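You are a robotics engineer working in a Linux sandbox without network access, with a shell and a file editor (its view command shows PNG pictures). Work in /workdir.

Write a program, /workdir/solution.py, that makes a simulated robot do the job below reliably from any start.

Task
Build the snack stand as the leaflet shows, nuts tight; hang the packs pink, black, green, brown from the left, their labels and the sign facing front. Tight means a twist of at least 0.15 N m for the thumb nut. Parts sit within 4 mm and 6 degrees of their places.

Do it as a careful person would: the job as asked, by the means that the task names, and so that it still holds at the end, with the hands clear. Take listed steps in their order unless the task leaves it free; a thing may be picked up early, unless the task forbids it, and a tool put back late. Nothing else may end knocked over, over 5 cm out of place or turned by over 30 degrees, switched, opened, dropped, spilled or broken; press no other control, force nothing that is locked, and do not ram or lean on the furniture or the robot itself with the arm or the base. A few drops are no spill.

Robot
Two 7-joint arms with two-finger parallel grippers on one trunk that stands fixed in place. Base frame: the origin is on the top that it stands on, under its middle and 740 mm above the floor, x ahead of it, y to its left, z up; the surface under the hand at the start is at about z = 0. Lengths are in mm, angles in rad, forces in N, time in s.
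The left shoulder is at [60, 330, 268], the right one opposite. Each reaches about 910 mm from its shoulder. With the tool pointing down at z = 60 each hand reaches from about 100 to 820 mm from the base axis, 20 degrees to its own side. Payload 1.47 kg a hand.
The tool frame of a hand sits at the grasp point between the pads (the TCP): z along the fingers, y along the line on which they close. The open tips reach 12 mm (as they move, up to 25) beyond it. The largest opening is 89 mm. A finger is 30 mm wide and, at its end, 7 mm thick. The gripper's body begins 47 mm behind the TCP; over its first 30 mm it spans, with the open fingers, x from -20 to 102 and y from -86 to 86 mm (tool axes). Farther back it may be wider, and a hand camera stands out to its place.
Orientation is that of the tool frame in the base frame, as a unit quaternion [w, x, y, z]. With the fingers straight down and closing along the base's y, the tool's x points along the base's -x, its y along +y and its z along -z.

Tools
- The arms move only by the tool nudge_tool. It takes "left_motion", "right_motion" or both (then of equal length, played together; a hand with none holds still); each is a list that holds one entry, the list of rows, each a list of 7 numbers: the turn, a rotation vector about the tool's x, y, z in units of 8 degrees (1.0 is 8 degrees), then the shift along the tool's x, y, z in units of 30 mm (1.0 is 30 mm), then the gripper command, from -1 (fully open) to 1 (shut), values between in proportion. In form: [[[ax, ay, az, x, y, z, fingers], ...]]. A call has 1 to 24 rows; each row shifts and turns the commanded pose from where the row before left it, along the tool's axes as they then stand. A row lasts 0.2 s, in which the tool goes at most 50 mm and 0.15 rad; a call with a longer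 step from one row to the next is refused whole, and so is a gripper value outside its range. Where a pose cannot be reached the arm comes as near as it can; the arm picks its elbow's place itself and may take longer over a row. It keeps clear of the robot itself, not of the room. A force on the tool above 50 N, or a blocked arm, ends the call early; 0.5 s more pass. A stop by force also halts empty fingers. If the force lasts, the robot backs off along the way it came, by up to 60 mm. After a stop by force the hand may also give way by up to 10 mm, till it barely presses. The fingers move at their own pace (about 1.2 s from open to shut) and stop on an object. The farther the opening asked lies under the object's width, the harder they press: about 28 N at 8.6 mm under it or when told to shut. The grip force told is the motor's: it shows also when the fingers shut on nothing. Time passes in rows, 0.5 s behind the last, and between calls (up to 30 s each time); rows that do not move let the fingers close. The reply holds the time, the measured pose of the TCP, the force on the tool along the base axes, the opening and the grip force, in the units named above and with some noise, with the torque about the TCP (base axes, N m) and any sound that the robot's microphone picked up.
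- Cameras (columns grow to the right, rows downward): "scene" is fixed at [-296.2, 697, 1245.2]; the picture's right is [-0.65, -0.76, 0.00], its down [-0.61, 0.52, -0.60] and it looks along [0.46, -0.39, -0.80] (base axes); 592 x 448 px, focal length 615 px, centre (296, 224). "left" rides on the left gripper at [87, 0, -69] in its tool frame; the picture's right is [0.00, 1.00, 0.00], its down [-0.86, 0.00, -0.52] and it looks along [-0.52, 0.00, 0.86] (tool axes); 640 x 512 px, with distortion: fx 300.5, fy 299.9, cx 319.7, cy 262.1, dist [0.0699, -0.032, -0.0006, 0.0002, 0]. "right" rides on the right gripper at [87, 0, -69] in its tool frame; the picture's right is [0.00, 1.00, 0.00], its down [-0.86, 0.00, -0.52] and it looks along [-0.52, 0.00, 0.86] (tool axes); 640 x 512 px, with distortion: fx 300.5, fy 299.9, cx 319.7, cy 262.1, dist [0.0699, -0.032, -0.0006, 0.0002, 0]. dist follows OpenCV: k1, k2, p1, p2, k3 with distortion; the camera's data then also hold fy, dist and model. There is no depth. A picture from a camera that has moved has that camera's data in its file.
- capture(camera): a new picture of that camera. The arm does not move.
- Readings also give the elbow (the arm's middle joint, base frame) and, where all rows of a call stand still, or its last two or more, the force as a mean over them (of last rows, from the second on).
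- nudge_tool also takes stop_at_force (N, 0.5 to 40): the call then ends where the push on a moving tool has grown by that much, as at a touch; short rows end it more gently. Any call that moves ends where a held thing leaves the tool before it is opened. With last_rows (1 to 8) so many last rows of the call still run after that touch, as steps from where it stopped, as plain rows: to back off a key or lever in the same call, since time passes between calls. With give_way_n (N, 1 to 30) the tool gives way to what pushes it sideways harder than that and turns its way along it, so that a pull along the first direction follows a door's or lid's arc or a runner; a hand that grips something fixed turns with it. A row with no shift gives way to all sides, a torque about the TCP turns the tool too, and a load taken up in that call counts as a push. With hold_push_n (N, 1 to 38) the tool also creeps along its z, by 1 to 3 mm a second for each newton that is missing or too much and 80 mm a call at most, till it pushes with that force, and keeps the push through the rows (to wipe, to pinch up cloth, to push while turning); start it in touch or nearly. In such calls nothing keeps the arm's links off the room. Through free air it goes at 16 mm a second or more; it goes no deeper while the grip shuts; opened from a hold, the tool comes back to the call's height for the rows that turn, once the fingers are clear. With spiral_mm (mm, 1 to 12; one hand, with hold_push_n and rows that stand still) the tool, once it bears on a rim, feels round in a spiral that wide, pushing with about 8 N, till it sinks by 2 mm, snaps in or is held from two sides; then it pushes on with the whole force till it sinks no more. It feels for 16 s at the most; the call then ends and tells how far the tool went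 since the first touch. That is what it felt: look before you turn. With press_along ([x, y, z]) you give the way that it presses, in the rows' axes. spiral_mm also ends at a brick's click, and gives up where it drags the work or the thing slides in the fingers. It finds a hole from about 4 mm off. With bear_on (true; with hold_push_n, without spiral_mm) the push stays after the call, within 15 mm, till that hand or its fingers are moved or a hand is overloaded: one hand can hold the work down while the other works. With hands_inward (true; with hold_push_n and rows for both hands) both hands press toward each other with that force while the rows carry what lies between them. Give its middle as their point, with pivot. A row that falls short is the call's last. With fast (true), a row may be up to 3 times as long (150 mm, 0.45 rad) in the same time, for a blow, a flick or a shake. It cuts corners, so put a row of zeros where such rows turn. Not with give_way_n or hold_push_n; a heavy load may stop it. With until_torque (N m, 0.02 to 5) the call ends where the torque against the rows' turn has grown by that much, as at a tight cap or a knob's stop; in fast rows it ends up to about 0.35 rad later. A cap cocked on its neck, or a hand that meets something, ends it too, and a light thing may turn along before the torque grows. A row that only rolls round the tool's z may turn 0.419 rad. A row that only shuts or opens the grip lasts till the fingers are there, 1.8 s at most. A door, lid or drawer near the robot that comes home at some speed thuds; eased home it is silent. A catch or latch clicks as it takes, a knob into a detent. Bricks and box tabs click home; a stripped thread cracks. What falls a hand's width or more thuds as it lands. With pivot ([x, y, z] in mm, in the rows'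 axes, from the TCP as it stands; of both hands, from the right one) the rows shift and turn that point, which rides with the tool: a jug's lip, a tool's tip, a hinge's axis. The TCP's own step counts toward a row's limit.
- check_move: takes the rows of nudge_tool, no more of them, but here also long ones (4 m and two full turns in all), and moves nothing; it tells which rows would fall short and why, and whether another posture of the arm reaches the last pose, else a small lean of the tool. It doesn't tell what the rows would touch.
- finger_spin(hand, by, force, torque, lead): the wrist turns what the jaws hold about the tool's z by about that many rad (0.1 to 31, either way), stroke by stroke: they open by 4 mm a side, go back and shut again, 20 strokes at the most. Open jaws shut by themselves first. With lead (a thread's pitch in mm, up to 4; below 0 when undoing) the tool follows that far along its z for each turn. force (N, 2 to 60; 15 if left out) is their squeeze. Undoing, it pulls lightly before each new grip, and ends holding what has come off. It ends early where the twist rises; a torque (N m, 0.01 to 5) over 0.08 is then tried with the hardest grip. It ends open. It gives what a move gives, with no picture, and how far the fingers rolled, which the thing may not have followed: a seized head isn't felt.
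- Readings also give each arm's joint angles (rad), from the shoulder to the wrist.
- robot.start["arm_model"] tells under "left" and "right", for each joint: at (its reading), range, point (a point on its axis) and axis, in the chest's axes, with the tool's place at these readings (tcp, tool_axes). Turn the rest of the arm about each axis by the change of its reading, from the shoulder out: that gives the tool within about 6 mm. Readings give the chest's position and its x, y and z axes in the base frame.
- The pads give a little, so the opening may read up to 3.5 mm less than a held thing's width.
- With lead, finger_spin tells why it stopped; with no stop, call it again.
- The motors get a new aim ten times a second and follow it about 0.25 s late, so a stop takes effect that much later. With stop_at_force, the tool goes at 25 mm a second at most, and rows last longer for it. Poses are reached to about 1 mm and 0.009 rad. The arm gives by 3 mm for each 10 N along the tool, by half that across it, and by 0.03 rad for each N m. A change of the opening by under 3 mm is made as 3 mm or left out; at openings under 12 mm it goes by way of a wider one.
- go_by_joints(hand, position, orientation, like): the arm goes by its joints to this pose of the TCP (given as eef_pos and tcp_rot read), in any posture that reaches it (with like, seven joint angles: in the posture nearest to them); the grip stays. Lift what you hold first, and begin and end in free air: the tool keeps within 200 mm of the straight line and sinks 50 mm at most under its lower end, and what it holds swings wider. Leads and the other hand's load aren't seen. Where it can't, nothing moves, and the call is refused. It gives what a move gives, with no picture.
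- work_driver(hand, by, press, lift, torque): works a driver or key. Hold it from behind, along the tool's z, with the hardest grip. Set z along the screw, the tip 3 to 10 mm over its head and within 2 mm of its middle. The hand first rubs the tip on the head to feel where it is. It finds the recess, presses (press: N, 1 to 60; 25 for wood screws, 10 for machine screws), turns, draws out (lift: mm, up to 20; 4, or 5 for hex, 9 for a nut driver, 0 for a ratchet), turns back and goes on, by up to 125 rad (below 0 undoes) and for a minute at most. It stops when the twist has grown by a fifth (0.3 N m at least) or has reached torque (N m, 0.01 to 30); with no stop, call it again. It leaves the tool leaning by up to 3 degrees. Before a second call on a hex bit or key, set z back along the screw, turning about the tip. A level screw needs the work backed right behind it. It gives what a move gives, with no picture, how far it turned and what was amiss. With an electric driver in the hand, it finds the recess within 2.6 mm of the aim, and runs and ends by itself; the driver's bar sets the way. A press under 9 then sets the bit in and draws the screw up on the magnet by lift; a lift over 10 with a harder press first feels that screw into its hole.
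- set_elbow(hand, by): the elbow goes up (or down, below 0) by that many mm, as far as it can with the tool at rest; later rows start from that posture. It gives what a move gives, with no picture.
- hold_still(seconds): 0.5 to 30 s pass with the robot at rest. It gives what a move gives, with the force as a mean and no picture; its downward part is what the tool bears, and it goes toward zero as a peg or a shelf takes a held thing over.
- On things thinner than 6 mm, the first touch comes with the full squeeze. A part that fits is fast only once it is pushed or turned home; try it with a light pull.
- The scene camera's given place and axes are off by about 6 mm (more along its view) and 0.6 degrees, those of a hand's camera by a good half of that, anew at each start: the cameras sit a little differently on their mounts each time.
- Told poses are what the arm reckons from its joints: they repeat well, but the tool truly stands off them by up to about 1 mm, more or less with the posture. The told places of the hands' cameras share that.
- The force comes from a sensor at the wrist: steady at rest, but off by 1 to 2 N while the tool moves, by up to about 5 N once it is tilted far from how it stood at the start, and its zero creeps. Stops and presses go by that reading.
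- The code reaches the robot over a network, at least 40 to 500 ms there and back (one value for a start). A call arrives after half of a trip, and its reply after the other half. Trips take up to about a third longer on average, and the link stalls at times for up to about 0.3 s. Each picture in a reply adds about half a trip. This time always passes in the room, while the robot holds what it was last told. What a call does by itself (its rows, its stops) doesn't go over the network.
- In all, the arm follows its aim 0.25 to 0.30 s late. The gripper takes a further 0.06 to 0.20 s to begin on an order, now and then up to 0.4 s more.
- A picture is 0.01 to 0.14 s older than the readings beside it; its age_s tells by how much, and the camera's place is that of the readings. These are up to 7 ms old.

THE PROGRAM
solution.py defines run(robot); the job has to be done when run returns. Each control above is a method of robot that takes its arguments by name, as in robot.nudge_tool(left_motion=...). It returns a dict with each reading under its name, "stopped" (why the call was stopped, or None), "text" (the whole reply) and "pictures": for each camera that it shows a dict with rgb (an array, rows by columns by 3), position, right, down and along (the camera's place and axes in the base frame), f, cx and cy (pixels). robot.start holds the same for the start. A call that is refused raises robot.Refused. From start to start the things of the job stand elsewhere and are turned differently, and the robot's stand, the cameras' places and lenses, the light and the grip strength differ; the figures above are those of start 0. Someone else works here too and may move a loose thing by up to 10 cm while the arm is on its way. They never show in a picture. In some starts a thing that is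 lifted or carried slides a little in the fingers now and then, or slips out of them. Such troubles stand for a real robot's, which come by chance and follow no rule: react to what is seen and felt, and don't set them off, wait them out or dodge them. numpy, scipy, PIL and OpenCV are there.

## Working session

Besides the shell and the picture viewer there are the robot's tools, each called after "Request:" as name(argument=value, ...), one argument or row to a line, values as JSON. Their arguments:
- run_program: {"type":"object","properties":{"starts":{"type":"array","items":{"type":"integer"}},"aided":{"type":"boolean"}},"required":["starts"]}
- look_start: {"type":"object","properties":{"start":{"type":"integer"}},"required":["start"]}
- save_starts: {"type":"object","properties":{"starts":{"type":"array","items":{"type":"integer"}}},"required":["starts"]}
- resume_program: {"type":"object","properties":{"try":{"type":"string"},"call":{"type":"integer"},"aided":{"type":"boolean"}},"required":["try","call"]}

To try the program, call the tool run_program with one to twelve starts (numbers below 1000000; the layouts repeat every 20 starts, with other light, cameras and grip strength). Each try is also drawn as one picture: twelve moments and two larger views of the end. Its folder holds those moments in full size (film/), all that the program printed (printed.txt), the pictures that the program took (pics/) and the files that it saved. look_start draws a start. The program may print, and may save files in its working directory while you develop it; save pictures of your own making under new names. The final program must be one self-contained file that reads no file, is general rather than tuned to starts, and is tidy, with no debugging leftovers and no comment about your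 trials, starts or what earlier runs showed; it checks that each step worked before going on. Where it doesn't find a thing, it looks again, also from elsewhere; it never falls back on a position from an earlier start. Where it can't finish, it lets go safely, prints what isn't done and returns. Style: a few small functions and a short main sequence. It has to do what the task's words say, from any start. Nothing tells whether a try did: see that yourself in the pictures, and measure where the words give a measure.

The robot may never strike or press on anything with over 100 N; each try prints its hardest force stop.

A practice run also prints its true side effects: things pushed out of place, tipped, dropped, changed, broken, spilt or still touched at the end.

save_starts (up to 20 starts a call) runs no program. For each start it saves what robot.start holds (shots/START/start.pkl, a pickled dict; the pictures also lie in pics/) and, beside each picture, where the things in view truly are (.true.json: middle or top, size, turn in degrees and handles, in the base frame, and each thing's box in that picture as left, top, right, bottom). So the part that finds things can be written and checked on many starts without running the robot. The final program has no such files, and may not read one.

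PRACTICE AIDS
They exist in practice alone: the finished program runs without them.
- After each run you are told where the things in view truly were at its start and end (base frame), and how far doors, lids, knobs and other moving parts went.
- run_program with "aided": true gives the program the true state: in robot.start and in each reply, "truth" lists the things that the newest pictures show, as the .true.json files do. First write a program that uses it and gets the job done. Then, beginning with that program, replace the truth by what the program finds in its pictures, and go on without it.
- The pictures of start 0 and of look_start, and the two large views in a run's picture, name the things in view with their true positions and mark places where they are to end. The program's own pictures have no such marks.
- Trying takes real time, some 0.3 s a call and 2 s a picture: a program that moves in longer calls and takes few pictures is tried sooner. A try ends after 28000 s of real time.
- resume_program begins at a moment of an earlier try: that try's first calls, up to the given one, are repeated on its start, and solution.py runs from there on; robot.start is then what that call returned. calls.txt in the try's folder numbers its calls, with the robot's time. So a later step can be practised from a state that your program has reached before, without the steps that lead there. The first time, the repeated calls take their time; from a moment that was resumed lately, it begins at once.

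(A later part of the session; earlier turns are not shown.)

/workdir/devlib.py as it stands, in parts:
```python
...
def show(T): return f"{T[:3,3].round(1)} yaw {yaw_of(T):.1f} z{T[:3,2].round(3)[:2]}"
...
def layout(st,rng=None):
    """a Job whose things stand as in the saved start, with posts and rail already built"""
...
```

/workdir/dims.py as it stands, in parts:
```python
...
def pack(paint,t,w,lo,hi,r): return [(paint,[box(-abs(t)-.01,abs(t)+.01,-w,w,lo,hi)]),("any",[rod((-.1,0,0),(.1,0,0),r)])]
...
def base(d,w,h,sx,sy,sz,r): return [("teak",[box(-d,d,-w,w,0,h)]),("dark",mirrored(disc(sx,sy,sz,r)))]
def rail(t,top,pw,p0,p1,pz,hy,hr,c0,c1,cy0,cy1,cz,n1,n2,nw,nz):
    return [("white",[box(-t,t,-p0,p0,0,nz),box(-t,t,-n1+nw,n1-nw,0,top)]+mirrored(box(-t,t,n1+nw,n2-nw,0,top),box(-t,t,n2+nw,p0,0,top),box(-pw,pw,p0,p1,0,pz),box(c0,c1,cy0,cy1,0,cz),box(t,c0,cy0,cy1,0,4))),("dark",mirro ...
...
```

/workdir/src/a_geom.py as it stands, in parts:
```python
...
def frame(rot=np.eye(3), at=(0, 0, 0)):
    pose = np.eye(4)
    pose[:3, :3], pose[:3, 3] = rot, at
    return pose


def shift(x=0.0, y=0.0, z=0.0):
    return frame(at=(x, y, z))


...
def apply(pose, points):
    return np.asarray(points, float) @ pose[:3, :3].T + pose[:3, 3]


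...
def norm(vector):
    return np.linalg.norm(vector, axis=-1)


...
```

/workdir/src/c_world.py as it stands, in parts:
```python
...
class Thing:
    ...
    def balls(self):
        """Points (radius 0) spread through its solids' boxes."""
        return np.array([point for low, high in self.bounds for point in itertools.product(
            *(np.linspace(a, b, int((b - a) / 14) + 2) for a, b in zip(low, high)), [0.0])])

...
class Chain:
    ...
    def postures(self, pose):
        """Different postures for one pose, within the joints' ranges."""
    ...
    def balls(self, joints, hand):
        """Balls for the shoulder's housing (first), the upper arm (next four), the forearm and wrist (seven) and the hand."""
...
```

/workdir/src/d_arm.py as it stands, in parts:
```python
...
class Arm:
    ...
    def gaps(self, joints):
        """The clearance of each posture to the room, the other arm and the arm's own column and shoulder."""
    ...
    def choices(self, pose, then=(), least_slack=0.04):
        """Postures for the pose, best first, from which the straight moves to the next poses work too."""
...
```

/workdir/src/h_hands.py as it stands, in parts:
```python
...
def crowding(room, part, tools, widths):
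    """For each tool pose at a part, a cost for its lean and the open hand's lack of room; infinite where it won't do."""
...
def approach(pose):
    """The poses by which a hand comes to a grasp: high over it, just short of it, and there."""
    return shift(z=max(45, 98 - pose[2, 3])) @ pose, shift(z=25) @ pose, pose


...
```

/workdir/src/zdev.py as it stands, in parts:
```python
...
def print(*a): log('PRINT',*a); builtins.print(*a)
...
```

```bash
cd /workdir && cat src/j_small.py src/k_main.py src/zdev.py; cat dry.py dryall
```

```text
# ---------------------------------------------------------------- nuts and hooks

def settle(job, part):
    """Sets a small part down on what lies right under it: pictures tell its height less well than its place."""
    gaps = []
    for ground in (job.walls, job.board, job.base):
        points, (low, high) = apply(inv(ground.rest) @ part.rest, part.balls()[:, None, :3]), ground.bounds.swapaxes(0, 1)
        gaps += list((points - high)[((points > low) & (points < high))[..., :2].all(-1), 2])
    part.rest = shift(z=-min((gap for gap in gaps if abs(gap) < 3.8), default=0)) @ part.rest


def sightings(job, model, pictures, near, reach):
    """The scores and poses at which the pictures show a small part like the model, within that reach of a place."""
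    seeds, found = [], []
    for spot in model.spots(pictures) + model.spots(pictures, 0.3):
        if norm(spot[:2, 3] - near[:2]) < reach and all(norm(spot[:3, 3] - seed) > 7 for seed in seeds):
            seeds.append(spot[:3, 3])
            levels = [0] + [top - 2 for ground, top in ((job.base, 22), (job.board, 30)) if ground.distance(seeds[-1] + top * Z) < 8]
            pose, score = best_fit(model, [shift(z=z) @ spot @ way for z in levels for way in model.ways], pictures, model.slack)
            depth, across, _ = apply(inv(job.leaflet.rest) @ pose, model.core)
            if score > 0.2 and -8 < apply(pose, model.core)[2] < 70 and (depth < -12 or abs(across) > 215):
                found.append((score, pose))
    return found


def round_up(job, pictures, near=np.zeros(3), reach=np.inf):
    """Gives the loose nuts and hooks, the likeliest first, the places at which the pictures show them within that reach."""
    def rank(entry):
        middle = apply(entry[1], kind[0].core)
        return job.board.distance(middle, 999.0) / 2000 + sum(norm(middle - place) < 15 for place in job.letdowns) / 4 - entry[0]

    for kind in (job.nuts, job.hooks):
        loose = [part for part in kind if not part.fitted]
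        found = sightings(job, kind[0], pictures, near, reach + 15) if loose else []
        found += [(min(part.score, 0.5), part.rest) for part in loose if part.rest is not None and norm(part.middle - near) > reach]
        found.sort(key=lambda entry: -entry[0])
        middles = [apply(pose, kind[0].core) for _, pose in found]
        found = [(score, pose) for k, (score, pose) in enumerate(found)
                 if all(norm(middles[k] - other) > (13 if score >= 0.5 else 22) for other in middles[:k])]
        for part, (part.score, part.rest) in zip(loose, sorted(found, key=rank) + 4 * [(0.0, None)]):
            if part.rest is not None:
                settle(job, part)
                note("round up", part.name, part.middle.round(), part.rest, part.score)


def inspect(job, kind):
    """Looks at the likeliest loose part of a kind from close by, or for it anew. Gives those that it could measure."""
    first = next(part for part in kind if not part.fitted)
    for attempt in range(6):
        if first.rest is not None:
            near = first.middle
            round_up(job, look(job.left, near, yaws=np.array(AROUND) + 25 * attempt, count=3), near, 60)
            if measured := [part for part in kind if not part.fitted and part.score > 0.55]:
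                return measured
            job.letdowns.append(near)
        if first.rest is None or attempt % 2:
            round_up(job, overview(job.left, 40 * attempt) + (overview(job.right, 40 * attempt) if attempt else []))
    raise Failed(f"a {first.name} is not to be found")


def offer(part, goal):
    """Carries a part to just beside its goal, where the camera sees both. Gives the picture."""
    (arm, grip), = part.grips.items()
    poses = approach(goal @ inv(grip))
    if not any(arm.travel(frame(at=-aside * unit(poses[0][:3, 0] * (1, 1, 0))) @ poses[0], poses) for aside in (25, 12, 0)):
        raise Failed(f"there is no free way for the {part.name}")
    return regard(arm, part)


def choose(job, measured, seats, lies):
    """One of the measured parts with a plan for it: to a seat, else onto the posts' block to be taken anew, upright if possible."""
    small = job.nuts + job.hooks + [job.walls]
    for skew, aim, part in itertools.product((0, 7, -7, 14, -14), ("seat", "upright", "lying"), measured):
        stops = [job.board.rest @ shift(z=30) @ lie for lie in lies]
        stops = [stop for stop in stops if clearance(small, placed(stop, part.balls()), [part]).min() > 3]
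        goals = {"seat": seats if skew == 0 else [], "upright": [stop for stop in stops if stop[2, 2] > 0.9],
                 "lying": [stop for stop in stops if stop[1, 2] > 0.8 and (part.middle[2] < 33 or part.rest[1, 2] < 0.7)]}[aim]
        if goals and (plan := plan_grasp(job.left, part, goals, skew)):
            note("plan", aim, skew, plan[1], part.rest @ plan[0], plan[2] @ plan[0])
            return part, aim == "seat", skew, plan
    job.letdowns += [part.middle for part in measured]
    raise Failed(f"there is no room to grasp a {measured[0].name}")


def fetch(job, part, kind, seats, lies):
    """Takes a loose part of a kind so that it can go to one of the seats, and notes that seat as its goal."""
    arm = job.left
    for _ in range(4):
        measured = inspect(job, kind)
        arm.grip(part.grasps[0][1] + SPARE)
        chosen, direct, skew, (grasp, width, part.goal) = choose(job, measured, seats, lies)
        part.rest, chosen.rest = chosen.rest, part.rest
        take(part, {arm: grasp @ turn(Z, skew)}, width, width + SPARE, (2, 2, 0.1, 1, 1, 3))
        part.grips[arm] = inv(grasp)
        carry(part, shift(z=24) @ part.pose, 4)
        arm.move(shift(z=max(30, 115 - arm.aim[2, 3])) @ arm.aim)
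        if direct:
            return
        offer(part, part.goal)
        carry(part, shift(z=15) @ part.goal)
        lower(part, part.goal, 2.5)
        let_go(part, width + SPARE)
    raise Failed(f"the {part.name} can't be turned as needed")


def set_nut(job, nut, hole):
    """Sets a nut on the stud in a hole of the rail, down to where the thread begins."""
    park(job.right)
    if not nut.grips:
        fetch(job, nut, job.nuts, [job.rail.rest @ hole @ flat(14 * Z, yaw) for yaw in range(0, 360, 20)], [np.eye(4)])
    pictures = offer(nut, nut.goal)
    job.rail.check(pictures, STANDING)
    post, score = fit(Thing("post", [("any", [STUD])]), job.rail.rest @ hole @ shift(z=-172), pictures,
                  (0.5, 0.5, 0.1, 0.01, 0.01, 0.01), reaches=(4, 2.5, 2), spacing=1.5)
    note("stud", score, untwist(inv(job.rail.rest @ hole @ shift(z=-172)) @ post))
    seat = enter(nut, dither(flat(apply(post, (0, 0, 186)), yaw_of(nut.goal)), 0.9, 0.9), 7)
    let_go(nut, 36)
    verify(nut, seat, [job.left.capture()], (1, 1, 3, 2, 2, 0.1))


def tighten(job, nut, hole):
    """Runs a nut down in short strokes, for the rail leaves the fingers little room, and tightens it.

    Each stroke presses down, so that the loose post doesn't turn along."""
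    def tool(angle, press=0.0):
        return shift(z=-press) @ start @ turn(Z, angle)

    plate = job.rail.rest @ hole @ shift(z=8)
    arm = job.left if plate[1, 3] > job.rail.rest[1, 3] else job.right
    park(arm.other)
    grasp = grasp_at(np.r_[nut.rest[:2, 3], plate[2, 3] + 5], 26, yaw_of(plate) - 90 * np.sign(hole[1, 3]) + 23)
    take(nut, {arm: inv(nut.rest) @ grasp}, 25.6, 34, (2, 2, 0.3, 0.1, 0.1, 0.1), [turn(Z, -46)])
    nut.grips, start, most = {}, arm.aim, 0.0
    stroke = [(tool(0), 0), (tool(0, 4), 0), (tool(23, 4), 0), (tool(46, 4), 0),
              (tool(46), 0), (tool(46), 33), (tool(23), 33), (tool(0), 33)]
    for _ in range(25):
        if play({arm: 3 * stroke}, until_torque=0.12):
            arm.grip(33)
            arm.move(start)
            zero = arm.torque[2]
            play({arm: stroke[:2]})
            for angle in range(4, 46, 4):
                arm.move(tool(angle, 4))
                if (most := max(most, arm.torque[2] - zero)) > 0.28:
                    break
            arm.move(shift(z=4) @ arm.aim)
            arm.grip(33)
            arm.move(start)
            if most > 0.2:
                break
    arm.narrowest = -np.inf
    arm.move(shift(z=60) @ start, 12)
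    note("twist", most)
    verify(nut, flat(np.r_[nut.rest[:2, 3], plate[2, 3]]), [arm.capture()], (1.5, 1.5, 3, 1, 1, 0.1))
    if most <= 0.2:
        raise Failed("a nut doesn't get tight")


def set_hook(job, hook, notch):
    """Sets a hook astride the rail, then into its notch."""
    park(job.right)
    if not hook.grips:
        fetch(job, hook, job.hooks, [job.rail.rest @ notch], HOOK_LIES)
    job.rail.check(offer(hook, job.rail.rest @ notch), STANDING)
    astride = enter(hook, dither(job.rail.rest @ notch @ shift(z=8), 1, 0, 7), 17)
    enter(hook, dither(astride @ shift(z=-8), 0, 1), 6)
    let_go(hook, 24)
    verify(hook, job.rail.rest @ notch, [job.left.capture()], (1.5, 2, 2, 3, 3, 3), (3, 3, 3, 6, 8, 8))


# ---------------------------------------------------------------- packs

HOVERING = np.array([-84, 0, 59])
THREADING = ((-62, 0, 14), (-50, 0, 14), (-39, 0, 8), (-25.5, 0, 8))
HANGING = np.array([-25.5, 0, 2.7])


def set_pack(job, pack, hook, notch):
    """The right hand threads a pack on a hook, while the left one's camera looks on."""
    def at(point):
        return frame(job.rail.rest[:3, :3], apply(hook.rest, point))

    arm, hook.rest = job.right, job.rail.rest @ notch
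    park(job.left)
    if not pack.grips:
        if not (plan := plan_grasp(arm, pack, [at(HANGING)], lead=frame(at=HOVERING - HANGING - 45 * Z))):
            raise Failed(f"there is no room to grasp the {pack.name}")
        take(pack, {arm: plan[0]}, 3.0, 20, (3, 1, 0.3, 0.3, 1, 3), [shift(z=165)])
        carry(pack, shift(z=165) @ pack.pose, 10)
    bring(pack, [at(HOVERING)], *(frame(at=point - HOVERING) for point in (THREADING[0], HANGING)))
    carry(pack, at(THREADING[0]), 5, stop_at_force=3)
    job.left.grip(14)
    yaws = (-150, -135, 180, -120) if arm.aim[1, 3] < pack.pose[1, 3] else (165, 180, -165, -150, -135)
    pictures = look(job.left, pack.pose[:3, 3], 290, 55, yaws, 1)
    hook.check(regard(arm, pack, pictures), (2, 1, 0.5, 1, 2, 3))
    carry(pack, at(THREADING[0]))
    if any(carry(pack, at(point), 2, stop_at_force=3) for point in THREADING[1:]) \
            or lower(pack, at(HANGING - 8 * Z), 3) < 2:
        for point in (*THREADING[::-1], HOVERING):
            carry(pack, at(point))
        raise Failed(f"the {pack.name} missed its hook")
    let_go(pack, 14)
    verify(pack, at(HANGING), [job.left.capture()], (6, 2, 2, 4, 4, 6), (15, 6, 5, 12, 12, 25))


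# ---------------------------------------------------------------- the main sequence

def draw_back(arm):
    """Frees a hand that has no proper hold. What is still caught in its fingers is first lowered till it bears."""
    if arm.asked == 0:
        if arm.width > 1.5:
            arm.move(shift(z=min(0, 30 - arm.aim[2, 3])) @ arm.aim, 4, stop_at_force=3)
        arm.narrowest = -np.inf
        arm.grip(max(14, arm.width + SPARE))
    if arm.aim[2, 3] < 400:
        arm.move(shift(z=60) @ arm.aim, 5, stop_at_force=10)


def put_back(part):
    """Takes a held part back to where it came from."""
    above = shift(z=60) @ part.origin
    if len(part.grips) > 1:
        carry(part, shift(z=max(0, (part.pose - above)[2, 3])) @ above)
    else:
        bring(part, [above], inv(above) @ part.origin)
    for arm in part.grips:
        regard(arm, part)
    carry(part, above)
    with contextlib.suppress(Failed):
        enter(part, dither(part.origin, 1, 0, 7), 7)
    lower(part, part.origin, 3)
    let_go(part, max(14, max(arm.width for arm in part.grips) + SPARE))


def recover(job, part, keep):
    """After a mishap: backs the hands off and, unless the part stays in hand, looks where things are now."""
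    for arm in job.arms:
        if arm not in part.grips:
            draw_back(arm)
    if part.grips:
        carry(part, shift(z=45) @ part.pose, 4, stop_at_force=12)
    if part.grips and not keep:
        put_back(part)
    if not part.grips:
        park(*job.arms)
        survey(job)


def persist(job, step, part, *arguments):
    """Does a step, and tries it again after a mishap."""
    for attempt in range(6):
        try:
            if attempt:
                recover(job, part, keep=attempt % 3 > 0)
            return step(job, part, *arguments)
        except job.troubles as trouble:
            print(f"{part.name}: {trouble}")
    raise Failed(f"the {part.name} could not be fitted")


def steps(job):
    yield from ((set_post, post, socket) for post, socket in zip(job.posts, SOCKETS))
    yield set_rail, job.rail
    yield from ((set_nut, nut, hole) for nut, hole in zip(job.nuts, HOLES))
    yield from ((tighten, nut, hole) for nut, hole in zip(job.nuts, HOLES))
    yield from ((set_hook, hook, notch) for hook, notch in zip(job.hooks, NOTCHES))
    yield from ((set_pack, *trio) for trio in zip(job.packs, job.hooks, NOTCHES))
    yield set_sign, job.sign


def withdraw(job):
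    """Sets down what a hand still holds, and takes the hands away."""
    for part in (part for part in job.parts if part.grips):
        with contextlib.suppress(*job.troubles):
            put_back(part)
    for arm in job.arms:
        with contextlib.suppress(*job.troubles):
            draw_back(arm)
            park(arm)


def run(robot):
    job = Job(robot)
    to_do = list(steps(job))
    try:
        survey(job)
        while to_do:
            persist(job, *to_do[0])
            del to_do[0]
    except job.troubles as trouble:
        print(f"Stopped: {trouble}. Not done:", ", ".join(f"{step.__name__} ({part.name})" for step, part, *_ in to_do))
    withdraw(job)
# development wrappers: logging + picture dumps + checkpoints
import pickle,builtins,time,os,traceback
np.set_printoptions(precision=3,suppress=True,linewidth=200)
_log=open('log.txt','w')
def log(*a,**k): builtins.print(*a,**k,file=_log,flush=True)
def print(*a): log('PRINT',*a); builtins.print(*a)
def show(T): return f"{T[:3,3].round(1)} y{yaw_of(T):.1f} z{T[:3,2].round(3)[:2]}"
def note(*a): log('    *',*[show(x) if np.shape(x)==(4,4) else round(float(x),2) if isinstance(x,(float,np.floating)) else x for x in a])
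_N=[0]; CAP=[1900]
_call=Arm.call
def call(self,control,**kw):
    if self.reading['t']>CAP[0]: raise RuntimeError('dev time cap')
    _N[0]+=1
    try: s=_call(self,control,**kw)
    except self.robot.Refused as e:
        _N[0]-=1; log('   REFUSED',control,np.round(kw.get('position',[]),0),np.round(kw.get('like',[]),2),str(e)[:300]); raise
    o={k:v for k,v in kw.items() if k not in('left_motion','right_motion','position','orientation','like','hand')}
    r=self.reading; _TRUTH.append((_N[0],r.get('truth')))
    extra=[l for l in r['text'].split('\n') if not l.startswith(('t:','left_','right_','chest','left joints','right joints','stopped'))]
    for a in [self]+[self.other]*(self.other.side+'_motion' in kw):
        T=a.pose; n=len(kw.get(a.side+'_motion',[[]])[0])
        log(f"  #{_N[0]} {a.side[0]} {control[:5]}{n or ''} t{r['t']} p{T[:3,3].round(1)} y{yaw_of(T@DOWN):.1f} z{T[:3,2].round(3)[:2]} w{a.width}/{r[a.side+'_gripper_force']:.0f} F{a.force} M{a.torque}",(str(a.joints.round(1))+('' if np.abs(a.joints-kw['like']).max()<0.15 else ' UNLIKE '+str(np.round(kw['like'],1)))) if control[:2]=='go' else '',o or '',(s or '')[:170],' | '.join(extra)[:300])
    return s
Arm.call=call
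_TRUTH=[]
_cap=Arm.capture
class _Spy:
    def __init__(s,robot): s.robot=robot
    def capture(s,**k): s.r=s.robot.capture(**k); return s.r
def capture(self,name=None):
    _N[0]+=1
    robot=self.robot; self.robot=spy=_Spy(robot); p=_cap(self); self.robot=robot
    r=dict(spy.r); data=dict(r['pictures'][self.side]); r['pictures']={self.side:data}; p.truth=r.get('truth')
    r['side']=self.side; r['reading']={k:v for k,v in self.reading.items() if k not in('pictures','text','truth','arm_model')}; r['mount']=self.mount; r['aim']=self.aim
    r['things']=[(t.name,t.pose,{a.side:g for a,g in t.grips.items()}) for t in self.room]; r['other']=(self.other.pose,self.other.width)
    name=name or '%03d%s'%(_N[0],self.side[0]); p.name=name
    cv2.imwrite(name+'.png',data['rgb'][...,::-1]); data['rgb']=None
    pickle.dump(r,open(name+'.pkl','wb')); log(f'  #{_N[0]} picture',name)
    return p
Arm.capture=capture
def checkpoint(job,name):
    log(f'== {name} after call {_N[0]} t{job.left.reading["t"]} cpu{time.process_time():.0f}')
    pickle.dump(dict(n=_N[0],things=[(t.rest,{a.side:g for a,g in t.grips.items()}) for t in job.room],arms={a.side:(a.aim,a.asked,a.mount) for a in(job.left,job.right)},model=job.left.reading['arm_model'],fitted=[getattr(t,'fitted',None) for t in job.room],extra=[{k:getattr(t,k) for k in('origin','goal','misses') if hasattr(t,k)} for t in job.room],narrow=[a.narrowest for a in job.arms],reading={k:v for k,v in job.left.reading.items() if k not in('pictures','truth')},
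        pictures=[getattr(p,'name',None) for p in getattr(job,'pictures',[])],dir=getattr(job,'picdir',os.getcwd())),open(f'state_{name}.pkl','wb'))
def restore(robot,run,name):
    s=pickle.load(open(f'/workdir/runs/{run}/state_{name}.pkl','rb'))
    class R: start={**s['reading'],**robot.start}; Refused=robot.Refused
    job=Job(R); _N[0]=s['n']
    for a in(job.left,job.right): a.robot=robot; a.aim,a.asked,a.mount=s['arms'][a.side]
    for t,(rest,g) in zip(job.room,s['things']): t.rest=rest; t.grips={getattr(job,k):v for k,v in g.items()}
    for t,f in zip(job.room,s.get('fitted',())): t.fitted=f
    for t,e in zip(job.room,s.get('extra',())): t.__dict__.update(e)
    for a,n in zip(job.arms,s.get('narrow',())): a.narrowest=n
    if 'extra' not in s and name not in('survey','posts'):
        for t in job.posts+[job.rail]: t.fitted=True
    job.surveys=1
    return job

def drive(robot,run=None,name=None,first=0,last=99):
    """runs steps first..last, from a checkpoint if given"""
    if run: job=restore(robot,run,name)
    else: job=Job(robot); survey(job); checkpoint(job,'s0')
    for k,(step,*args) in enumerate(steps(job)):
        if first<=k<=last:
            log(f'-- step {k} {step.__name__}'); persist(job,step,*args); checkpoint(job,f's{k+1}')
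    withdraw(job); checkpoint(job,'end')
    return job

_persist=persist
def persist(job,step,part,*a):
    """dev: give up after 3 failures of one step"""
    n=[0]
    def counted(*b):
        n[0]+=1
        if n[0]>3: raise RuntimeError('dev: 3 failures')
        return step(*b)
    return _persist(job,counted,part,*a)
# kinematic dry run with stubbed vision: ./py dry.py steps starts...   (steps like 0,1,2 or all)
import sys,devlib as D
from devlib import *
class Refused(Exception): pass
class Fake:
    Refused=Refused
    def __init__(s,job): s.job=job; s.r=job.left.reading; s.r['stopped']=None; s.worst=(99,''); s.n=0; s.slack=9
    def put(s,a,q):
        T=a.chain.forward(np.array(q)[None])[0][0]; x,y,z,w=Rotation.from_matrix(T[:3,:3]).as_quat(); h=a.side
        s.r.update({h+'_eef_pos':T[:3,3].tolist(),h+'_tcp_rot':[w,x,y,z],h+'_joint angles':list(q)}); return {}
    def go_by_joints(s,hand,position,orientation,like): s.n+=1; return s.put(getattr(s.job,hand),like)
    def nudge_tool(s,**k):
        arms=[a for a in s.job.arms if a.side+'_motion' in k]; T={a:a.aim for a in arms}
        for i in range(len(k[arms[0].side+'_motion'][0])):
            for a in arms:
                r=k[a.side+'_motion'][0][i]; assert norm(r[3:6])*30<50 and norm(r[:3])*8<(24 if abs(r[2])>0.99*norm(r[:3]) else 8.6),r
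                T[a]=T[a]@twist(np.r_[np.array(r[3:6])*30,np.array(r[:3])*8]); q,ok=a.chain.solve(T[a],a.joints[None]); s.put(a,q[0])
                s.slack=min(s.slack,a.chain.slack(q[0]) if ok[0] else -9)
                s.r[a.side+'_grip_width']=max((1-r[6])/2*89,s.W)
        for a in arms:
            b=a.chain.balls(a.joints[None],hand_balls(a.width))[0]; o=a.other.chain.balls(a.other.joints[None],hand_balls(a.other.width))[0]
            g=(cdist(b[:,:3],o[:,:3])-b[:,3:]-o[:,3]).min(); s.worst=min(s.worst,(round(g),'other arm'))
            for t in s.job.room:
                if t.rest is not None and not t.grips and t is not s.part and t.name!='clutter': s.worst=min(s.worst,(round(clearance([t],b).min()),t.name))
        return {}
Arm.capture=lambda s:None
Part.check=lambda *a,**k:None
Part.spot=lambda *a,**k:True
def round_up(job,pictures,near=None,reach=0):
    for kind in (job.nuts,job.hooks):
        loose=[p for p in kind if not p.fitted]; R=[p.rest for p in loose if p.rest is not None]
        R.sort(key=lambda r:sum(norm(apply(r,kind[0].core)-l)<15 for l in job.letdowns))
        for p,r in zip(loose,R+[None]*4): p.rest=r; p.score=0 if r is None else 0.8 if near is not None and norm(p.middle-near)<75 else 0.5
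D.round_up=round_up
_choose=D.choose
def choose(*a):
    r=_choose(*a); F.how+='' if r[1] else f's{r[2]}'; return r
D.choose=choose
D.fit=lambda thing,prior,*a,**k:(prior,1)
D.regard=lambda arm,part,pictures=None:[None]
_take=D.take
def take(part,grasps,width,*a): F.W=width; F.g=[part.pose@g for g in grasps.values()][0]; _take(part,grasps,width,*a)
D.take=take
_lower=D.lower
def lower(part,goal,force):
    if 'pack' in part.name: return 7
    _lower(part,goal,0); return 0
D.lower=lower
_look=D.look
def look(*a,**k):
    r=_look(*a,**k); F.views.append(len(r)); return r
D.look=look
def tighten(job,nut,hole): pass
D.tighten=tighten
LAST=[]
_travel=Arm.travel
def travel(s,pose,then=(),**k): LAST[:]=[s,pose,then]; return _travel(s,pose,then,**k)
Arm.travel=travel
def near(a,q):
    b=a.chain.balls(q[None],a.balls())[0]
    return [(t.name,round(clearance([t],b).min())) for t in a.room if t.rest is not None and not t.grips and clearance([t],b).min()<20]
def why(a,pose,then):
    q=a.chain.postures(pose); c=a.choices(pose,then)
    return f"\n    from {a.pose[:3,3].round()} {a.joints} gap {a.gaps(a.joints[None]).round()} {near(a,a.joints)} raised {len(a.raised(a.joints))}\n    to {pose[:3,3].round()} z{pose[:3,2]} postures {len(q)} plain {len(a.choices(pose))} choices {len(c)} "+(f"{c[0]} {near(a,c[0])} raised {len(a.raised(c[0]))}" if len(c) else f"{a.gaps(q).round() if len(q) else ''}")
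want=range(16) if sys.argv[1]=='all' else eval('['+sys.argv[1]+']')
for st in map(int,sys.argv[2:]):
    job=layout(st,np.random.default_rng(1)); F=Fake(job); F.W=0; t0=time.time(); out=[]
    t=[t for t in truth(st) if 'notched' in t['name']][0]; job.rail.rest=tpose(t,14)@shift(-6)
    for p,S in zip(job.posts,POST_STANDS): p.rest=job.board.rest@S
    for p in job.nuts+job.hooks:
        if p.rest is not None: settle(job,p)
    for a in job.arms: a.robot=F; F.put(a,a.joints); a.aim=a.pose
    for k,(step,part,*args) in enumerate(D.steps(job)):
        F.part=part; F.worst=(99,''); F.slack=9; F.views=[]; F.how=''
        if k in want and part.rest is not None:
            try:
              try: step(job,part,*args)
              except Failed as e:
                if 'no room' not in str(e): raise
                F.how+='NOROOM'; round_up(job,None); step(job,part,*args)
              out.append(f"{k}:{F.how}L{np.degrees(np.arcsin(-F.g[1,2])):.0f} {F.worst[0]}{F.worst[1][:4]}"+(f" slack{F.slack:.2f}" if F.slack<0.1 else '')+(f" v{F.views}" if F.views and min(F.views)<(1 if k>10 else 2) else ''))
            except Failed as e: out.append(f"{k}:FAILED {e} {why(*LAST)}"); break
        elif step.__name__!='tighten':
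            part.fitted=True
            part.rest={'set_post':lambda:job.base.rest@args[0]@shift(z=-30),'set_rail':lambda:job.base.rest@shift(22.5,0,178),'set_nut':lambda:job.rail.rest@args[0]@shift(z=8),'set_hook':lambda:job.rail.rest@args[0],'set_pack':lambda:args[0].rest@shift(-25,0,2.7),'set_sign':lambda:job.rail.rest@SLOT}[step.__name__]()
    print(st,*out,f'{time.time()-t0:.0f}s',flush=True)
    if os.environ.get('WHY') and 'FAILED' in out[-1]:
        a,pose,then=LAST; goal=a.choices(pose,then)[0]; S,E=a.raised(a.joints),a.raised(goal)
        def tell(p,q):
            way=np.linspace(p,q,30); g=a.gaps(way); k=g.argmin(); return f"{a.is_clear(p,q,15,True)} min {g.min():.0f} at {k} {a.chain.forward(way[k][None])[0][0][:3,3].round()} {near(a,way[k])}"
        for q in S[1:]: print('  up',tell(S[0],q))
        for q in E[1:]: print('  down',tell(q,goal))
        for p in S[::2]:
            for q in E[::2]: print('  across',tell(p,q))
#!/bin/bash
cd /workdir; ./py dry.py $1 0 1 2 3 4 5 6 7 8 9 > tmp/dry_0.txt 2>&1 & ./py dry.py $1 10 11 12 13 14 15 16 17 18 19 > tmp/dry_1.txt 2>&1; wait; cat tmp/dry_0.txt tmp/dry_1.txt
```

```bash
cd /workdir && cat tmp/dry_0.txt tmp/dry_1.txt | cut -c1-420; cat devlib.py | head -80
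```

```text
0 0:L0 14post 1:L0 8othe 2:L0 2sign 3:L-0 1wall slack0.09 4:L8 1rail slack0.05 5:L8 99 6:L8 99 7:L0 3part slack0.06 8:s0s0L0 2part 9:L14 -2part 10:FAILED there is no room to grasp a hook 
    from [392. 302. 173.] [ 0.61 -0.59 -0.52  2.72 -0.41  0.83 -2.74] gap [42.] [] raised 5
    to [392. 302. 173.] z[ 0.15  0.   -0.99] postures 17 plain 17 choices 17 [ 0.61 -0.59 -0.52  2.72 -0.41  0.83 -2.74] [] raised 5 40s
1 0:L-0 14post 1:L-0 31othe 2:L-0 11post 3:L8 -1rail slack0.04 4:L-0 1part slack0.08 5:L-0 99 6:L-0 99 7:L0 2part slack0.06 8:L0 2part slack0.04 9:s0s0L0 1part slack0.08 10:L0 3rail 11:L0 2rail 12:L-0 2rail slack0.06 13:L0 2rail 14:L-0 2rail slack0.08 15:L0 42base 33s
2 0:L-0 14post 1:L-0 42base 2:L0 2sign 3:L-0 2part 4:L-4 1part slack0.06 5:L-4 99 6:L-4 99 7:L-0 0part 8:L0 3part 9:L0 3part 10:L9 1leaf 11:L0 2rail 12:L0 2rail 13:L0 2rail 14:L-0 2rail 15:L0 42base 29s
3 0:L-0 14post slack0.09 1:L-0 42base 2:L0 1sign 3:L4 1part slack0.05 4:L-0 2part slack0.04 5:L-0 99 6:L-0 99 7:L42 2wall 8:L0 3part 9:L0 2part 10:L0 2part 11:L0 2rail 12:L0 2rail slack0.08 13:L0 2rail 14:L-0 2rail 15:L0 42base 19s
4 0:L0 14post 1:L0 42base 2:L0 2sign 3:L-0 1part slack0.04 4:L-0 2part slack0.05 5:L-0 99 6:L-0 99 7:L-0 3rail 8:L-26 2wall 9:L0 4rail slack0.08 10:L0 3part 11:L0 2rail 12:L0 2rail 13:L0 2rail 14:L-0 2rail 15:L0 42base 22s
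5 0:L-0 14post 1:L-0 42base 2:L0 2sign 3:L-15 1part slack0.07 4:L8 1part slack0.07 5:L8 99 6:L8 99 7:L34 1rail slack0.08 8:L0 3part slack0.05 9:L42 -2part slack0.08 10:L0 3part 11:L0 2rail 12:L-8 2rail slack0.06 13:L0 2rail 14:L-0 2rail 15:L0 27side 29s
6 0:L0 14post 1:L0 42base 2:L0 2sign 3:L4 1part slack0.06 4:L8 1part slack0.04 5:L8 99 6:L8 99 7:L0 2part slack0.06 8:L0 2part slack0.08 9:L0 3part 10:L0 2part 11:L0 2rail 12:L-16 2rail slack0.05 13:L0 2rail 14:L-0 2rail 15:L0 42base 18s
7 0:L-0 14post 1:L-0 30othe 2:L0 2sign 3:L24 2part slack0.05 4:L-24 1wall slack0.06 5:L-24 99 6:L-24 99 7:L0 3part slack0.04 8:L0 2rail slack0.07 9:L0 3part 10:L-0 2leaf 11:L0 2rail 12:L-8 2rail slack0.05 13:L0 2rail 14:L-0 2rail 15:L0 35side 18s
8 0:L-0 14post 1:L1 42base 2:L0 2sign 3:L-8 1part slack0.06 4:L4 1part slack0.04 5:L4 99 6:L4 99 7:L-0 -1part slack0.07 8:L0 2part 9:L0 1part 10:L0 2part 11:L0 2rail 12:L0 2rail 13:L0 2rail 14:L-0 2rail 15:L0 42base 26s
9 0:L0 14post 1:L0 36othe 2:L0 1sign 3:L-15 -2part slack0.09 4:L4 1part slack0.07 5:L4 99 6:L4 99 7:L15 1rail slack0.05 8:L0 2part slack0.04 9:L0 2part 10:FAILED there is no room to grasp a hook 
    from [415. 333. 166.] [ 0.81 -0.59 -0.81  2.65 -0.58  0.84 -2.71] gap [42.] [] raised 5
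    to [415. 333. 166.] z[ 0.15  0.   -0.99] postures 15 plain 14 choices 14 [ 0.81 -0.59 -0.81  2.65 -0.58  0.84 -2.71] [] raised 5 14s
10 0:L-0 14post 1:L-0 27othe 2:L0 1sign 3:L8 -1rail slack0.08 4:L8 1part slack0.04 5:L8 99 6:L8 99 7:L0 2part slack0.04 8:L0 2part slack0.06 9:L0 2part 10:L0 2part 11:L0 2rail 12:FAILED there is no room to grasp the black pack 
    from [160. 330. 600.] [-0.01 -0.65  0.    1.34  0.    2.45  1.04] gap [42.] [] raised 0
    to [160. 330. 600.] z[-0. -0. -1.] postures 9 plain 9 choices 9 [-0.01 -0.65  0.    1.34  0.    2.45  1.04] [] raised 0 15s
11 0:L-0 14post 1:L-0 8othe 2:L0 1sign 3:L8 -1rail slack0.06 5:L8 99 6:L8 99 7:L-15 2rail slack0.05 8:L0 3part 9:L0 2part 10:s0L0 2wall slack0.09 11:L0 2rail 12:L0 2rail slack0.08 13:L0 2rail 14:L-0 2rail 15:L0 42base 26s
12 0:L0 14post 1:L0 42base 2:L0 2sign 3:L4 1part slack0.08 4:L4 1part slack0.06 5:L4 99 6:L4 99 7:L0 3part 8:L0 3part 9:L0 3part 10:L0 3part 11:L0 2rail 12:L0 2rail slack0.04 13:L0 2rail 14:L-0 2rail 15:L0 12side 21s
13 0:L-0 14post 1:L-0 38othe 2:L0 1sign 3:L8 -1rail slack0.08 4:L8 1part slack0.05 5:L8 99 6:L8 99 7:L0 3part slack0.04 8:L0 3part 9:L-0 2part 10:s0s0L-0 2part 11:L0 2rail 12:L-8 2rail slack0.04 13:L0 2rail 14:L-0 2rail 15:L0 26side 33s
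14 0:L-0 6othe 1:L-0 42base 2:L-0 1sign 3:L8 1part slack0.06 4:L-8 1part slack0.07 5:L-8 99 6:L-8 99 7:L1 1rail slack0.04 8:L0 4rail 9:L42 2wall 10:L0 3part 11:L0 2rail 12:L0 2rail slack0.08 13:L0 2rail 14:L-0 2rail 15:L-0 42base 27s
15 0:L-0 14post 1:L-0 42base 2:L0 1sign 3:L10 1part slack0.06 4:L4 1part slack0.04 5:L4 99 6:L4 99 7:L0 2part slack0.04 8:L0 4part 9:s0s0L0 2part 10:L5 2part slack0.06 11:L0 2rail 12:L-8 2rail slack0.05 13:L0 2rail 14:L-0 2rail 15:L0 42base 28s
16 0:L-0 14post 1:L-0 42base 2:L0 2sign 3:L-0 2part slack0.07 4:L4 1part 5:L4 99 6:L4 99 7:L-0 3rail slack0.07 8:L0 2part 9:L0 2part 10:L0 2part 11:L0 2rail 12:L0 2rail 13:L0 2rail 14:L-0 2rail 15:L0 42base 29s
17 0:L0 14post 1:L0 42base 2:L-0 11post 3:L-0 1part slack0.07 4:L4 1part slack0.05 5:L4 99 6:L4 99 7:L-1 2rail 8:L0 2part 9:L0 2part 10:L0 1leaf 11:L0 2rail 12:L0 2rail slack0.08 13:L0 2rail 14:L-0 2rail 15:L0 42base 23s
18 0:L0 14post 1:L-1 42base 2:L0 1sign 3:L0 2part 4:L4 1part slack0.04 5:L4 99 6:L4 99 7:L-30 1rail 8:L0 2part 9:L0 2part 10:L0 2part 11:L0 2rail 13:L0 2rail 14:L-0 2rail 15:L0 42base 17s
19 0:L-0 12wall 1:L-0 42base 2:L0 1sign 3:L12 2part slack0.08 4:L4 1part slack0.05 5:L4 99 6:L4 99 7:L-0 3rail slack0.06 8:L0 3part 9:L5 1rail 10:L0 3part 11:L0 2rail 12:L0 2rail slack0.06 13:L0 2rail 14:L-0 2rail 15:L0 7side 19s
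import pickle,glob,sys,json,os,time
for f in sorted(glob.glob('/workdir/src/[a-y]_*.py')): exec(compile(open(f).read(),f,'exec'))
np.set_printoptions(precision=2,suppress=True,linewidth=170)
def load(f,mount=None):
    r=pickle.load(open(f,'rb')); s=r['side']; d=r['pictures'][s]
    if d['rgb'] is None: d['rgb']=cv2.imread(f[:-4]+'.png')[...,::-1]
    p=Picture(d,r['reading'][s+'_eef_pos'],r['reading'][s+'_grip_width'],r.get('mount',MOUNT) if mount is None else mount); p.r=r; p.name=f; return p
def truth(st):
    th={}
    for c in ['scene','left','right']:
        for t in json.load(open(f'/workdir/shots/{st%20}/pics/000_{c}.true.json'))['things']: th[(t['name'],tuple(t['centre']))]=t
    return list(th.values())
SET=sorted(glob.glob('/workdir/runs/012_start*'))
def rtruth(run,name): return sorted([t for t in json.load(open(run+'/truth.json')) if name in t['name']],key=lambda t:t['centre'][1])
def surveypics(run,s):
    m=load(run+('/posts_0.pkl' if s=='l' else '/endr_0.pkl')).r['mount']
    return [load(f'{run}/{s}{k}.pkl',m) for k in range(3)]
def crop(p,at,half,sc,dots=(),img=None):
    c=p.pixels(np.array(at,float)); h=np.broadcast_to(half,2); M=np.array([[-sc,0,sc*(c[0]+h[0])],[0,-sc,sc*(c[1]+h[1])]])
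    im=cv2.warpAffine(p.rgb if img is None else img,M,(int(2*h[0]*sc),int(2*h[1]*sc)),flags=cv2.INTER_CUBIC)
    for pts,col in dots:
        if len(pts):
            for u,v in p.pixels(pts)@M[:,:2].T+M[:,2]: cv2.circle(im,(int(u*4),int(v*4)),4,col,-1,cv2.LINE_AA,2)
    return im
def sheet(ims,cols,out='/workdir/tmp/a.png'):
    h=max(i.shape[0] for i in ims); w=max(i.shape[1] for i in ims); W=np.zeros((h*((len(ims)+cols-1)//cols),w*cols,3),np.uint8)
    for k,i in enumerate(ims): W[k//cols*h:k//cols*h+i.shape[0],k%cols*w:k%cols*w+i.shape[1]]=i if i.ndim==3 else i[...,None]
    cv2.imwrite(out,W[...,::-1])
def over(p,thing,pose,at,half,sc,spacing=2.5):
    shape=thing if isinstance(thing,Thing) else Thing("x",thing)
    return crop(p,apply(pose,at),half,sc,[(apply(pose,pts),(0,255,255) if k%2==0 else (0,255,0)) for k,(paint,pts,n) in enumerate(visible_outline(shape,pose,p,spacing))])
def tpose(t,z=0): return flat((*t['centre'][:2],z),t['yaw']+90)
def show(T): return f"{T[:3,3].round(1)} yaw {yaw_of(T):.1f} z{T[:3,2].round(3)[:2]}"
def note(*a): pass
class _R: start=pickle.load(open('/workdir/shots/0/start.pkl','rb')); Refused=KeyError
def loadj(run,n,job=None):
    """picture number n of a run with the job's state at that time"""
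    f=glob.glob(f'/workdir/runs/{run}/{n:03d}?.pkl')[0]; p=load(f); r=p.r; job=job or Job(_R)
    for t,(name,pose,g) in zip(job.room,r['things']): t.rest=pose; t.grips={}; t.g=g
    p.screens+=[(t,t.rest,t.solids) for t in job.room if t.rest is not None and t.shape[0][0]]+[(None,r['other'][0],finger_solids(r['other'][1]))]
    p.here=frame(r['aim'][:3,:3],p.tool[:3,3]); p.job=job
    return p
def verbose():
    global note
    def note(*a): print('    *',*[show(x) if np.shape(x)==(4,4) else round(float(x),2) if isinstance(x,(float,np.floating)) else x for x in a])
def layout(st,rng=None):
    """a Job whose things stand as in the saved start, with posts and rail already built"""
    class R: start=pickle.load(open(f'/workdir/shots/{st}/start.pkl','rb')); Refused=KeyError
    job=Job(R); T=truth(st); g=lambda n:[t for t in T if n in t['name']]
    job.base.rest=tpose(g('stand base')[0]); 
    ps=g('post'); job.board.rest=flat(np.mean([p['centre'] for p in ps],0)*(1,1,0),wrap(2*(ps[0]['yaw']+90))/2)
    job.sign.rest=tpose(g('stand sign')[0],5); job.clutter.rest=shift(z=58)
    job.leaflet.rest=flat((job.board.rest[0,3]+60,job.board.rest[1,3]+20,6))@turn(Y,30)
    for p,S in zip(job.posts,SOCKETS): p.rest=job.base.rest@S@shift(z=-30)
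    job.rail.rest=job.base.rest@shift(22.5,0,178)
    for p,n in zip(job.packs,('pink','spiral','green','chocolate')):
        if g(n): p.rest=tpose(g(n)[0],136.5); p.rest=flat(p.rest[:3,3],wrap(2*yaw_of(p.rest))/2)
    job.side_wall.rest=shift(y=min(-520,np.mean([p.rest[1,3] for p in job.packs if p.rest is not None])-200))
    for p,t in zip(job.nuts,g('nut')): p.rest=flat(t['centre'])@shift(z=-6)
    for p,t in zip(job.hooks,g('hook')):
        z=t['centre'][2]; lie=np.eye(4) if t['tilt']<45 else turn(Y,90) if z>25 else turn(X,90*(1 if rng is None else rng.choice([-1,1])))
        yaw=t['yaw']+90 if rng is None or z in(26,27) else rng.uniform(0,360)
        p.rest=flat(t['centre'],yaw)@lie@shift(22,0,-15.3)
    for a in (job.left,job.right):
        side=np.sign(a.chain.points[0][1]); P=pointing((160,330*side,600),-120*side); q=a.chain.postures(P); q=q[np.abs(q[:,2]).argmin()]
        a.reading[a.side+'_joint angles']=q
    return job
def state(run,name):
    """the Job as it stood at a checkpoint of a run (offline)"""
    s=pickle.load(open(glob.glob(f'/workdir/runs/{run}*')[-1]+f'/state_{name}.pkl','rb'))
    class R: start=s['reading']; Refused=KeyError
    job=Job(R)
    for a in(job.left,job.right): a.aim,a.asked,a.mount=s['arms'][a.side]
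    for t,(rest,g) in zip(job.room,s['things']): t.rest=rest; t.grips={getattr(job,k):v for k,v in g.items()}
    for t,f in zip(job.room,s.get('fitted',())): t.fitted=f
    return job
```

```bash
cd /workdir && cat > tmp/diag1.py <<'EOF'
import devlib as D
from devlib import *
for st,kind in ((10,'pack'),(0,'hook'),(9,'hook')):
    job=layout(st,np.random.default_rng(1))
    print(st,[ (p.name,p.rest[:3,3].round()) for p in (job.packs if kind=='pack' else job.hooks) if p.rest is not None], show(job.base.rest))
job=layout(10,np.random.default_rng(1))
for p in job.posts+[job.rail]: p.fitted=True
for h,n in zip(job.hooks,NOTCHES): h.rest=job.rail.rest@n
arm=job.right; pack=job.packs[1]; job.packs[0].rest=job.hooks[0].rest@shift(-25,0,2.7)
at=lambda pt: frame(job.rail.rest[:3,:3],apply(job.hooks[1].rest,pt))
for cost,w,g in pack.grasps:
    tool=pack.rest@g
    c=crowding(job.room,pack,tool[None],[w])[0]
    if not np.isfinite(c): continue
    q=arm.chain.postures(approach(tool)[0])
    out=[]
    for T in (tool, at(HANGING)@g, at(HANGING)@frame(at=HOVERING - HANGING - 45 * Z)@g):
        q=arm.chain.postures(approach(T)[0]); 
        if len(q):
            b=arm.chain.balls(q,arm.balls()); h=(norm(b[:,9:,:3]-b[:,:1,:3])-b[:,9:,3]-b[:,:1,3]).min(1)
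        out.append((len(q),len(arm.choices(approach(T)[0],approach(T)[1:],0.06)),h.max().round() if len(q) else None, arm.gaps(q).max().round() if len(q) else None))
    print(round(cost,2),tool[:3,3].round(),tool[:3,2].round(2),tool[:3,0].round(1),round(c,1),crowding(job.room,pack,(at(HANGING)@g)[None],[w])[0].round(1),out)
EOF
OMP_NUM_THREADS=1 ./py tmp/diag1.py; grep -h REFUSED runs/03[0-9]*/log.txt | cut -c1-330 | sort | uniq | awk 'NR%6==0' | head -20
```

```text
10 [('pink pack', array([ 307., -367.,  136.])), ('black pack', array([ 186., -343.,  136.])), ('green pack', array([ 368., -379.,  136.])), ('brown pack', array([ 247., -355.,  136.]))] [223.  11.   0.] yaw -4.0 z[0. 0.]
0 [('hook', array([277., 377.,  12.])), ('hook', array([355., 255.,   8.])), ('hook', array([345., 364.,   5.])), ('hook', array([393., 302.,   5.]))] [226.  -6.   0.] yaw -8.0 z[0. 0.]
9 [('hook', array([259., 356.,   5.])), ('hook', array([295., 289.,  12.])), ('hook', array([404., 343.,  13.])), ('hook', array([370., 280.,  11.]))] [244. -26.   0.] yaw -1.0 z[0. 0.]
1.0 [ 191. -318.  154.] [ 0.  0. -1.] [-0.2 -1.  -0. ] 0.0 1.2 [(16, 0, np.float64(54.0), np.float64(-26.0)), (18, 17, np.float64(348.0), np.float64(26.0)), (10, 9, np.float64(295.0), np.float64(42.0))]
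1.0 [ 191. -318.  154.] [-0. -0. -1.] [ 0.2  1.  -0. ] 0.0 1.2 [(15, 0, np.float64(55.0), np.float64(-26.0)), (10, 10, np.float64(375.0), np.float64(26.0)), (15, 15, np.float64(368.0), np.float64(42.0))]
1.0 [ 191. -315.  154.] [-0.03 -0.14 -0.99] [-0.2 -1.   0.1] 0.7 1.8 [(17, 0, np.float64(63.0), np.float64(-18.0)), (18, 17, np.float64(365.0), np.float64(28.0)), (19, 15, np.float64(340.0), np.float64(42.0))]
1.0 [ 191. -315.  154.] [-0.03 -0.14 -0.99] [ 0.2  1.  -0.1] 0.7 1.8 [(18, 0, np.float64(63.0), np.float64(-18.0)), (11, 11, np.float64(413.0), np.float64(28.0)), (12, 12, np.float64(401.0), np.float64(42.0))]
1.0 [ 192. -312.  153.] [-0.05 -0.27 -0.96] [-0.2 -0.9  0.3] 1.3 2.5 [(18, 0, np.float64(71.0), np.float64(-11.0)), (18, 13, np.float64(382.0), np.float64(29.0)), (11, 7, np.float64(368.0), np.float64(42.0))]
1.0 [ 193. -309.  152.] [-0.08 -0.4  -0.91] [-0.2 -0.9  0.4] 2.0 inf [(15, 0, np.float64(77.0), np.float64(-5.0)), (18, 11, np.float64(396.0), np.float64(26.0)), (16, 6, np.float64(384.0), np.float64(42.0))]
1.0 [ 193. -306.  150.] [-0.1  -0.52 -0.85] [-0.2 -0.8  0.5] 2.7 inf [(18, 0, np.float64(82.0), np.float64(3.0)), (20, 8, np.float64(411.0), np.float64(24.0)), (17, 7, np.float64(398.0), np.float64(41.0))]
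1.0 [ 194. -303.  148.] [-0.12 -0.63 -0.77] [-0.1 -0.8  0.6] 3.5 inf [(13, 7, np.float64(91.0), np.float64(6.0)), (14, 5, np.float64(420.0), np.float64(22.0)), (14, 4, np.float64(411.0), np.float64(33.0))]
0.0 [ 181. -368.  154.] [ 0.  0. -1.] [-0.2 -1.  -0. ] 0.0 1.2 [(13, 0, np.float64(55.0), np.float64(-37.0)), (16, 15, np.float64(292.0), np.float64(26.0)), (12, 10, np.float64(284.0), np.float64(35.0))]
0.0 [ 181. -368.  154.] [-0. -0. -1.] [ 0.2  1.  -0. ] 0.0 1.2 [(13, 0, np.float64(56.0), np.float64(-37.0)), (11, 11, np.float64(337.0), np.float64(26.0)), (12, 12, np.float64(331.0), np.float64(35.0))]
0.0 [ 181. -371.  154.] [ 0.03  0.14 -0.99] [-0.2 -1.  -0.1] 0.7 1.8 [(20, 0, np.float64(61.0), np.float64(-32.0)), (14, 13, np.float64(289.0), np.float64(28.0)), (14, 13, np.float64(269.0), np.float64(34.0))]
0.0 [ 181. -371.  154.] [ 0.03  0.14 -0.99] [0.2 1.  0.1] 0.7 1.8 [(17, 0, np.float64(61.0), np.float64(-32.0)), (14, 14, np.float64(306.0), np.float64(28.0)), (13, 13, np.float64(299.0), np.float64(34.0))]
0.0 [ 180. -374.  153.] [ 0.05  0.27 -0.96] [-0.2 -0.9 -0.3] 1.3 2.5 [(15, 0, np.float64(66.0), np.float64(-24.0)), (15, 14, np.float64(277.0), np.float64(29.0)), (15, 15, np.float64(255.0), np.float64(33.0))]
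0.0 [ 180. -374.  153.] [ 0.05  0.27 -0.96] [0.2 0.9 0.3] 1.3 2.5 [(18, 0, np.float64(67.0), np.float64(-24.0)), (13, 13, np.float64(276.0), np.float64(29.0)), (16, 16, np.float64(268.0), np.float64(33.0))]
0.0 [ 179. -377.  152.] [ 0.08  0.4  -0.91] [-0.2 -0.9 -0.4] 2.0 inf [(14, 0, np.float64(71.0), np.float64(-19.0)), (15, 13, np.float64(248.0), np.float64(26.0)), (14, 10, np.float64(239.0), np.float64(32.0))]
0.0 [ 179. -377.  152.] [ 0.08  0.4  -0.91] [0.2 0.9 0.4] 2.0 inf [(15, 0, np.float64(72.0), np.float64(-19.0)), (18, 12, np.float64(248.0), np.float64(26.0)), (19, 12, np.float64(238.0), np.float64(32.0))]
0.0 [ 179. -380.  150.] [ 0.1   0.52 -0.85] [-0.2 -0.8 -0.5] 2.7 inf [(12, 0, np.float64(77.0), np.float64(-14.0)), (12, 8, np.float64(221.0), np.float64(24.0)), (14, 5, np.float64(208.0), np.float64(32.0))]
0.0 [ 179. -380.  150.] [ 0.1   0.52 -0.85] [0.2 0.8 0.5] 2.7 inf [(16, 0, np.float64(78.0), np.float64(-14.0)), (18, 12, np.float64(219.0), np.float64(24.0)), (20, 9, np.float64(209.0), np.float64(32.0))]
0.0 [ 178. -383.  148.] [ 0.12  0.63 -0.77] [-0.1 -0.8 -0.6] 3.3 inf [(11, 0, np.float64(84.0), np.float64(-17.0)), (13, 8, np.float64(195.0), np.float64(13.0)), (15, 4, np.float64(180.0), np.float64(31.0))]
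0.0 [ 178. -383.  148.] [ 0.12  0.63 -0.77] [0.1 0.8 0.6] 3.3 inf [(18, 0, np.float64(85.0), np.float64(-17.0)), (25, 15, np.float64(197.0), np.float64(22.0)), (21, 10, np.float64(179.0), np.float64(31.0))]
0.0 [ 178. -385.  146.] [ 0.14  0.73 -0.67] [-0.1 -0.7 -0.7] 4.0 inf [(11, 0, np.float64(86.0), np.float64(-42.0)), (14, 0, np.float64(173.0), np.float64(-3.0)), (13, 3, np.float64(152.0), np.float64(27.0))]
0.0 [ 178. -385.  146.] [ 0.14  0.73 -0.67] [0.1 0.7 0.7] 4.0 inf [(18, 0, np.float64(88.0), np.float64(-42.0)), (26, 14, np.float64(175.0), np.float64(21.0)), (25, 8, np.float64(153.0), np.float64(30.0))]
0.0 [ 177. -387.  143.] [ 0.16  0.81 -0.56] [-0.1 -0.5 -0.8] 4.7 inf [(10, 0, np.float64(86.0), np.float64(-63.0)), (15, 0, np.float64(157.0), np.float64(-7.0)), (13, 0, np.float64(130.0), np.float64(14.0))]
0.0 [ 177. -387.  143.] [ 0.16  0.81 -0.56] [0.1 0.5 0.8] 4.7 inf [(19, 0, np.float64(89.0), np.float64(-64.0)), (19, 12, np.float64(157.0), np.float64(19.0)), (17, 0, np.float64(129.0), np.float64(24.0))]
   REFUSED go_by_joints [182. 157. 113.] [ 0.3  -1.1   0.79  3.02  0.74  1.17 -1.06] it found no way there; nothing moved
   REFUSED go_by_joints [187. 219. 223.] [-0.25 -1.47  0.68  2.75  0.53  1.78 -1.6 ] it found no way there; nothing moved
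   REFUSED nudge_tool [] [] row 1 steps farther than a row can; nothing moved
```

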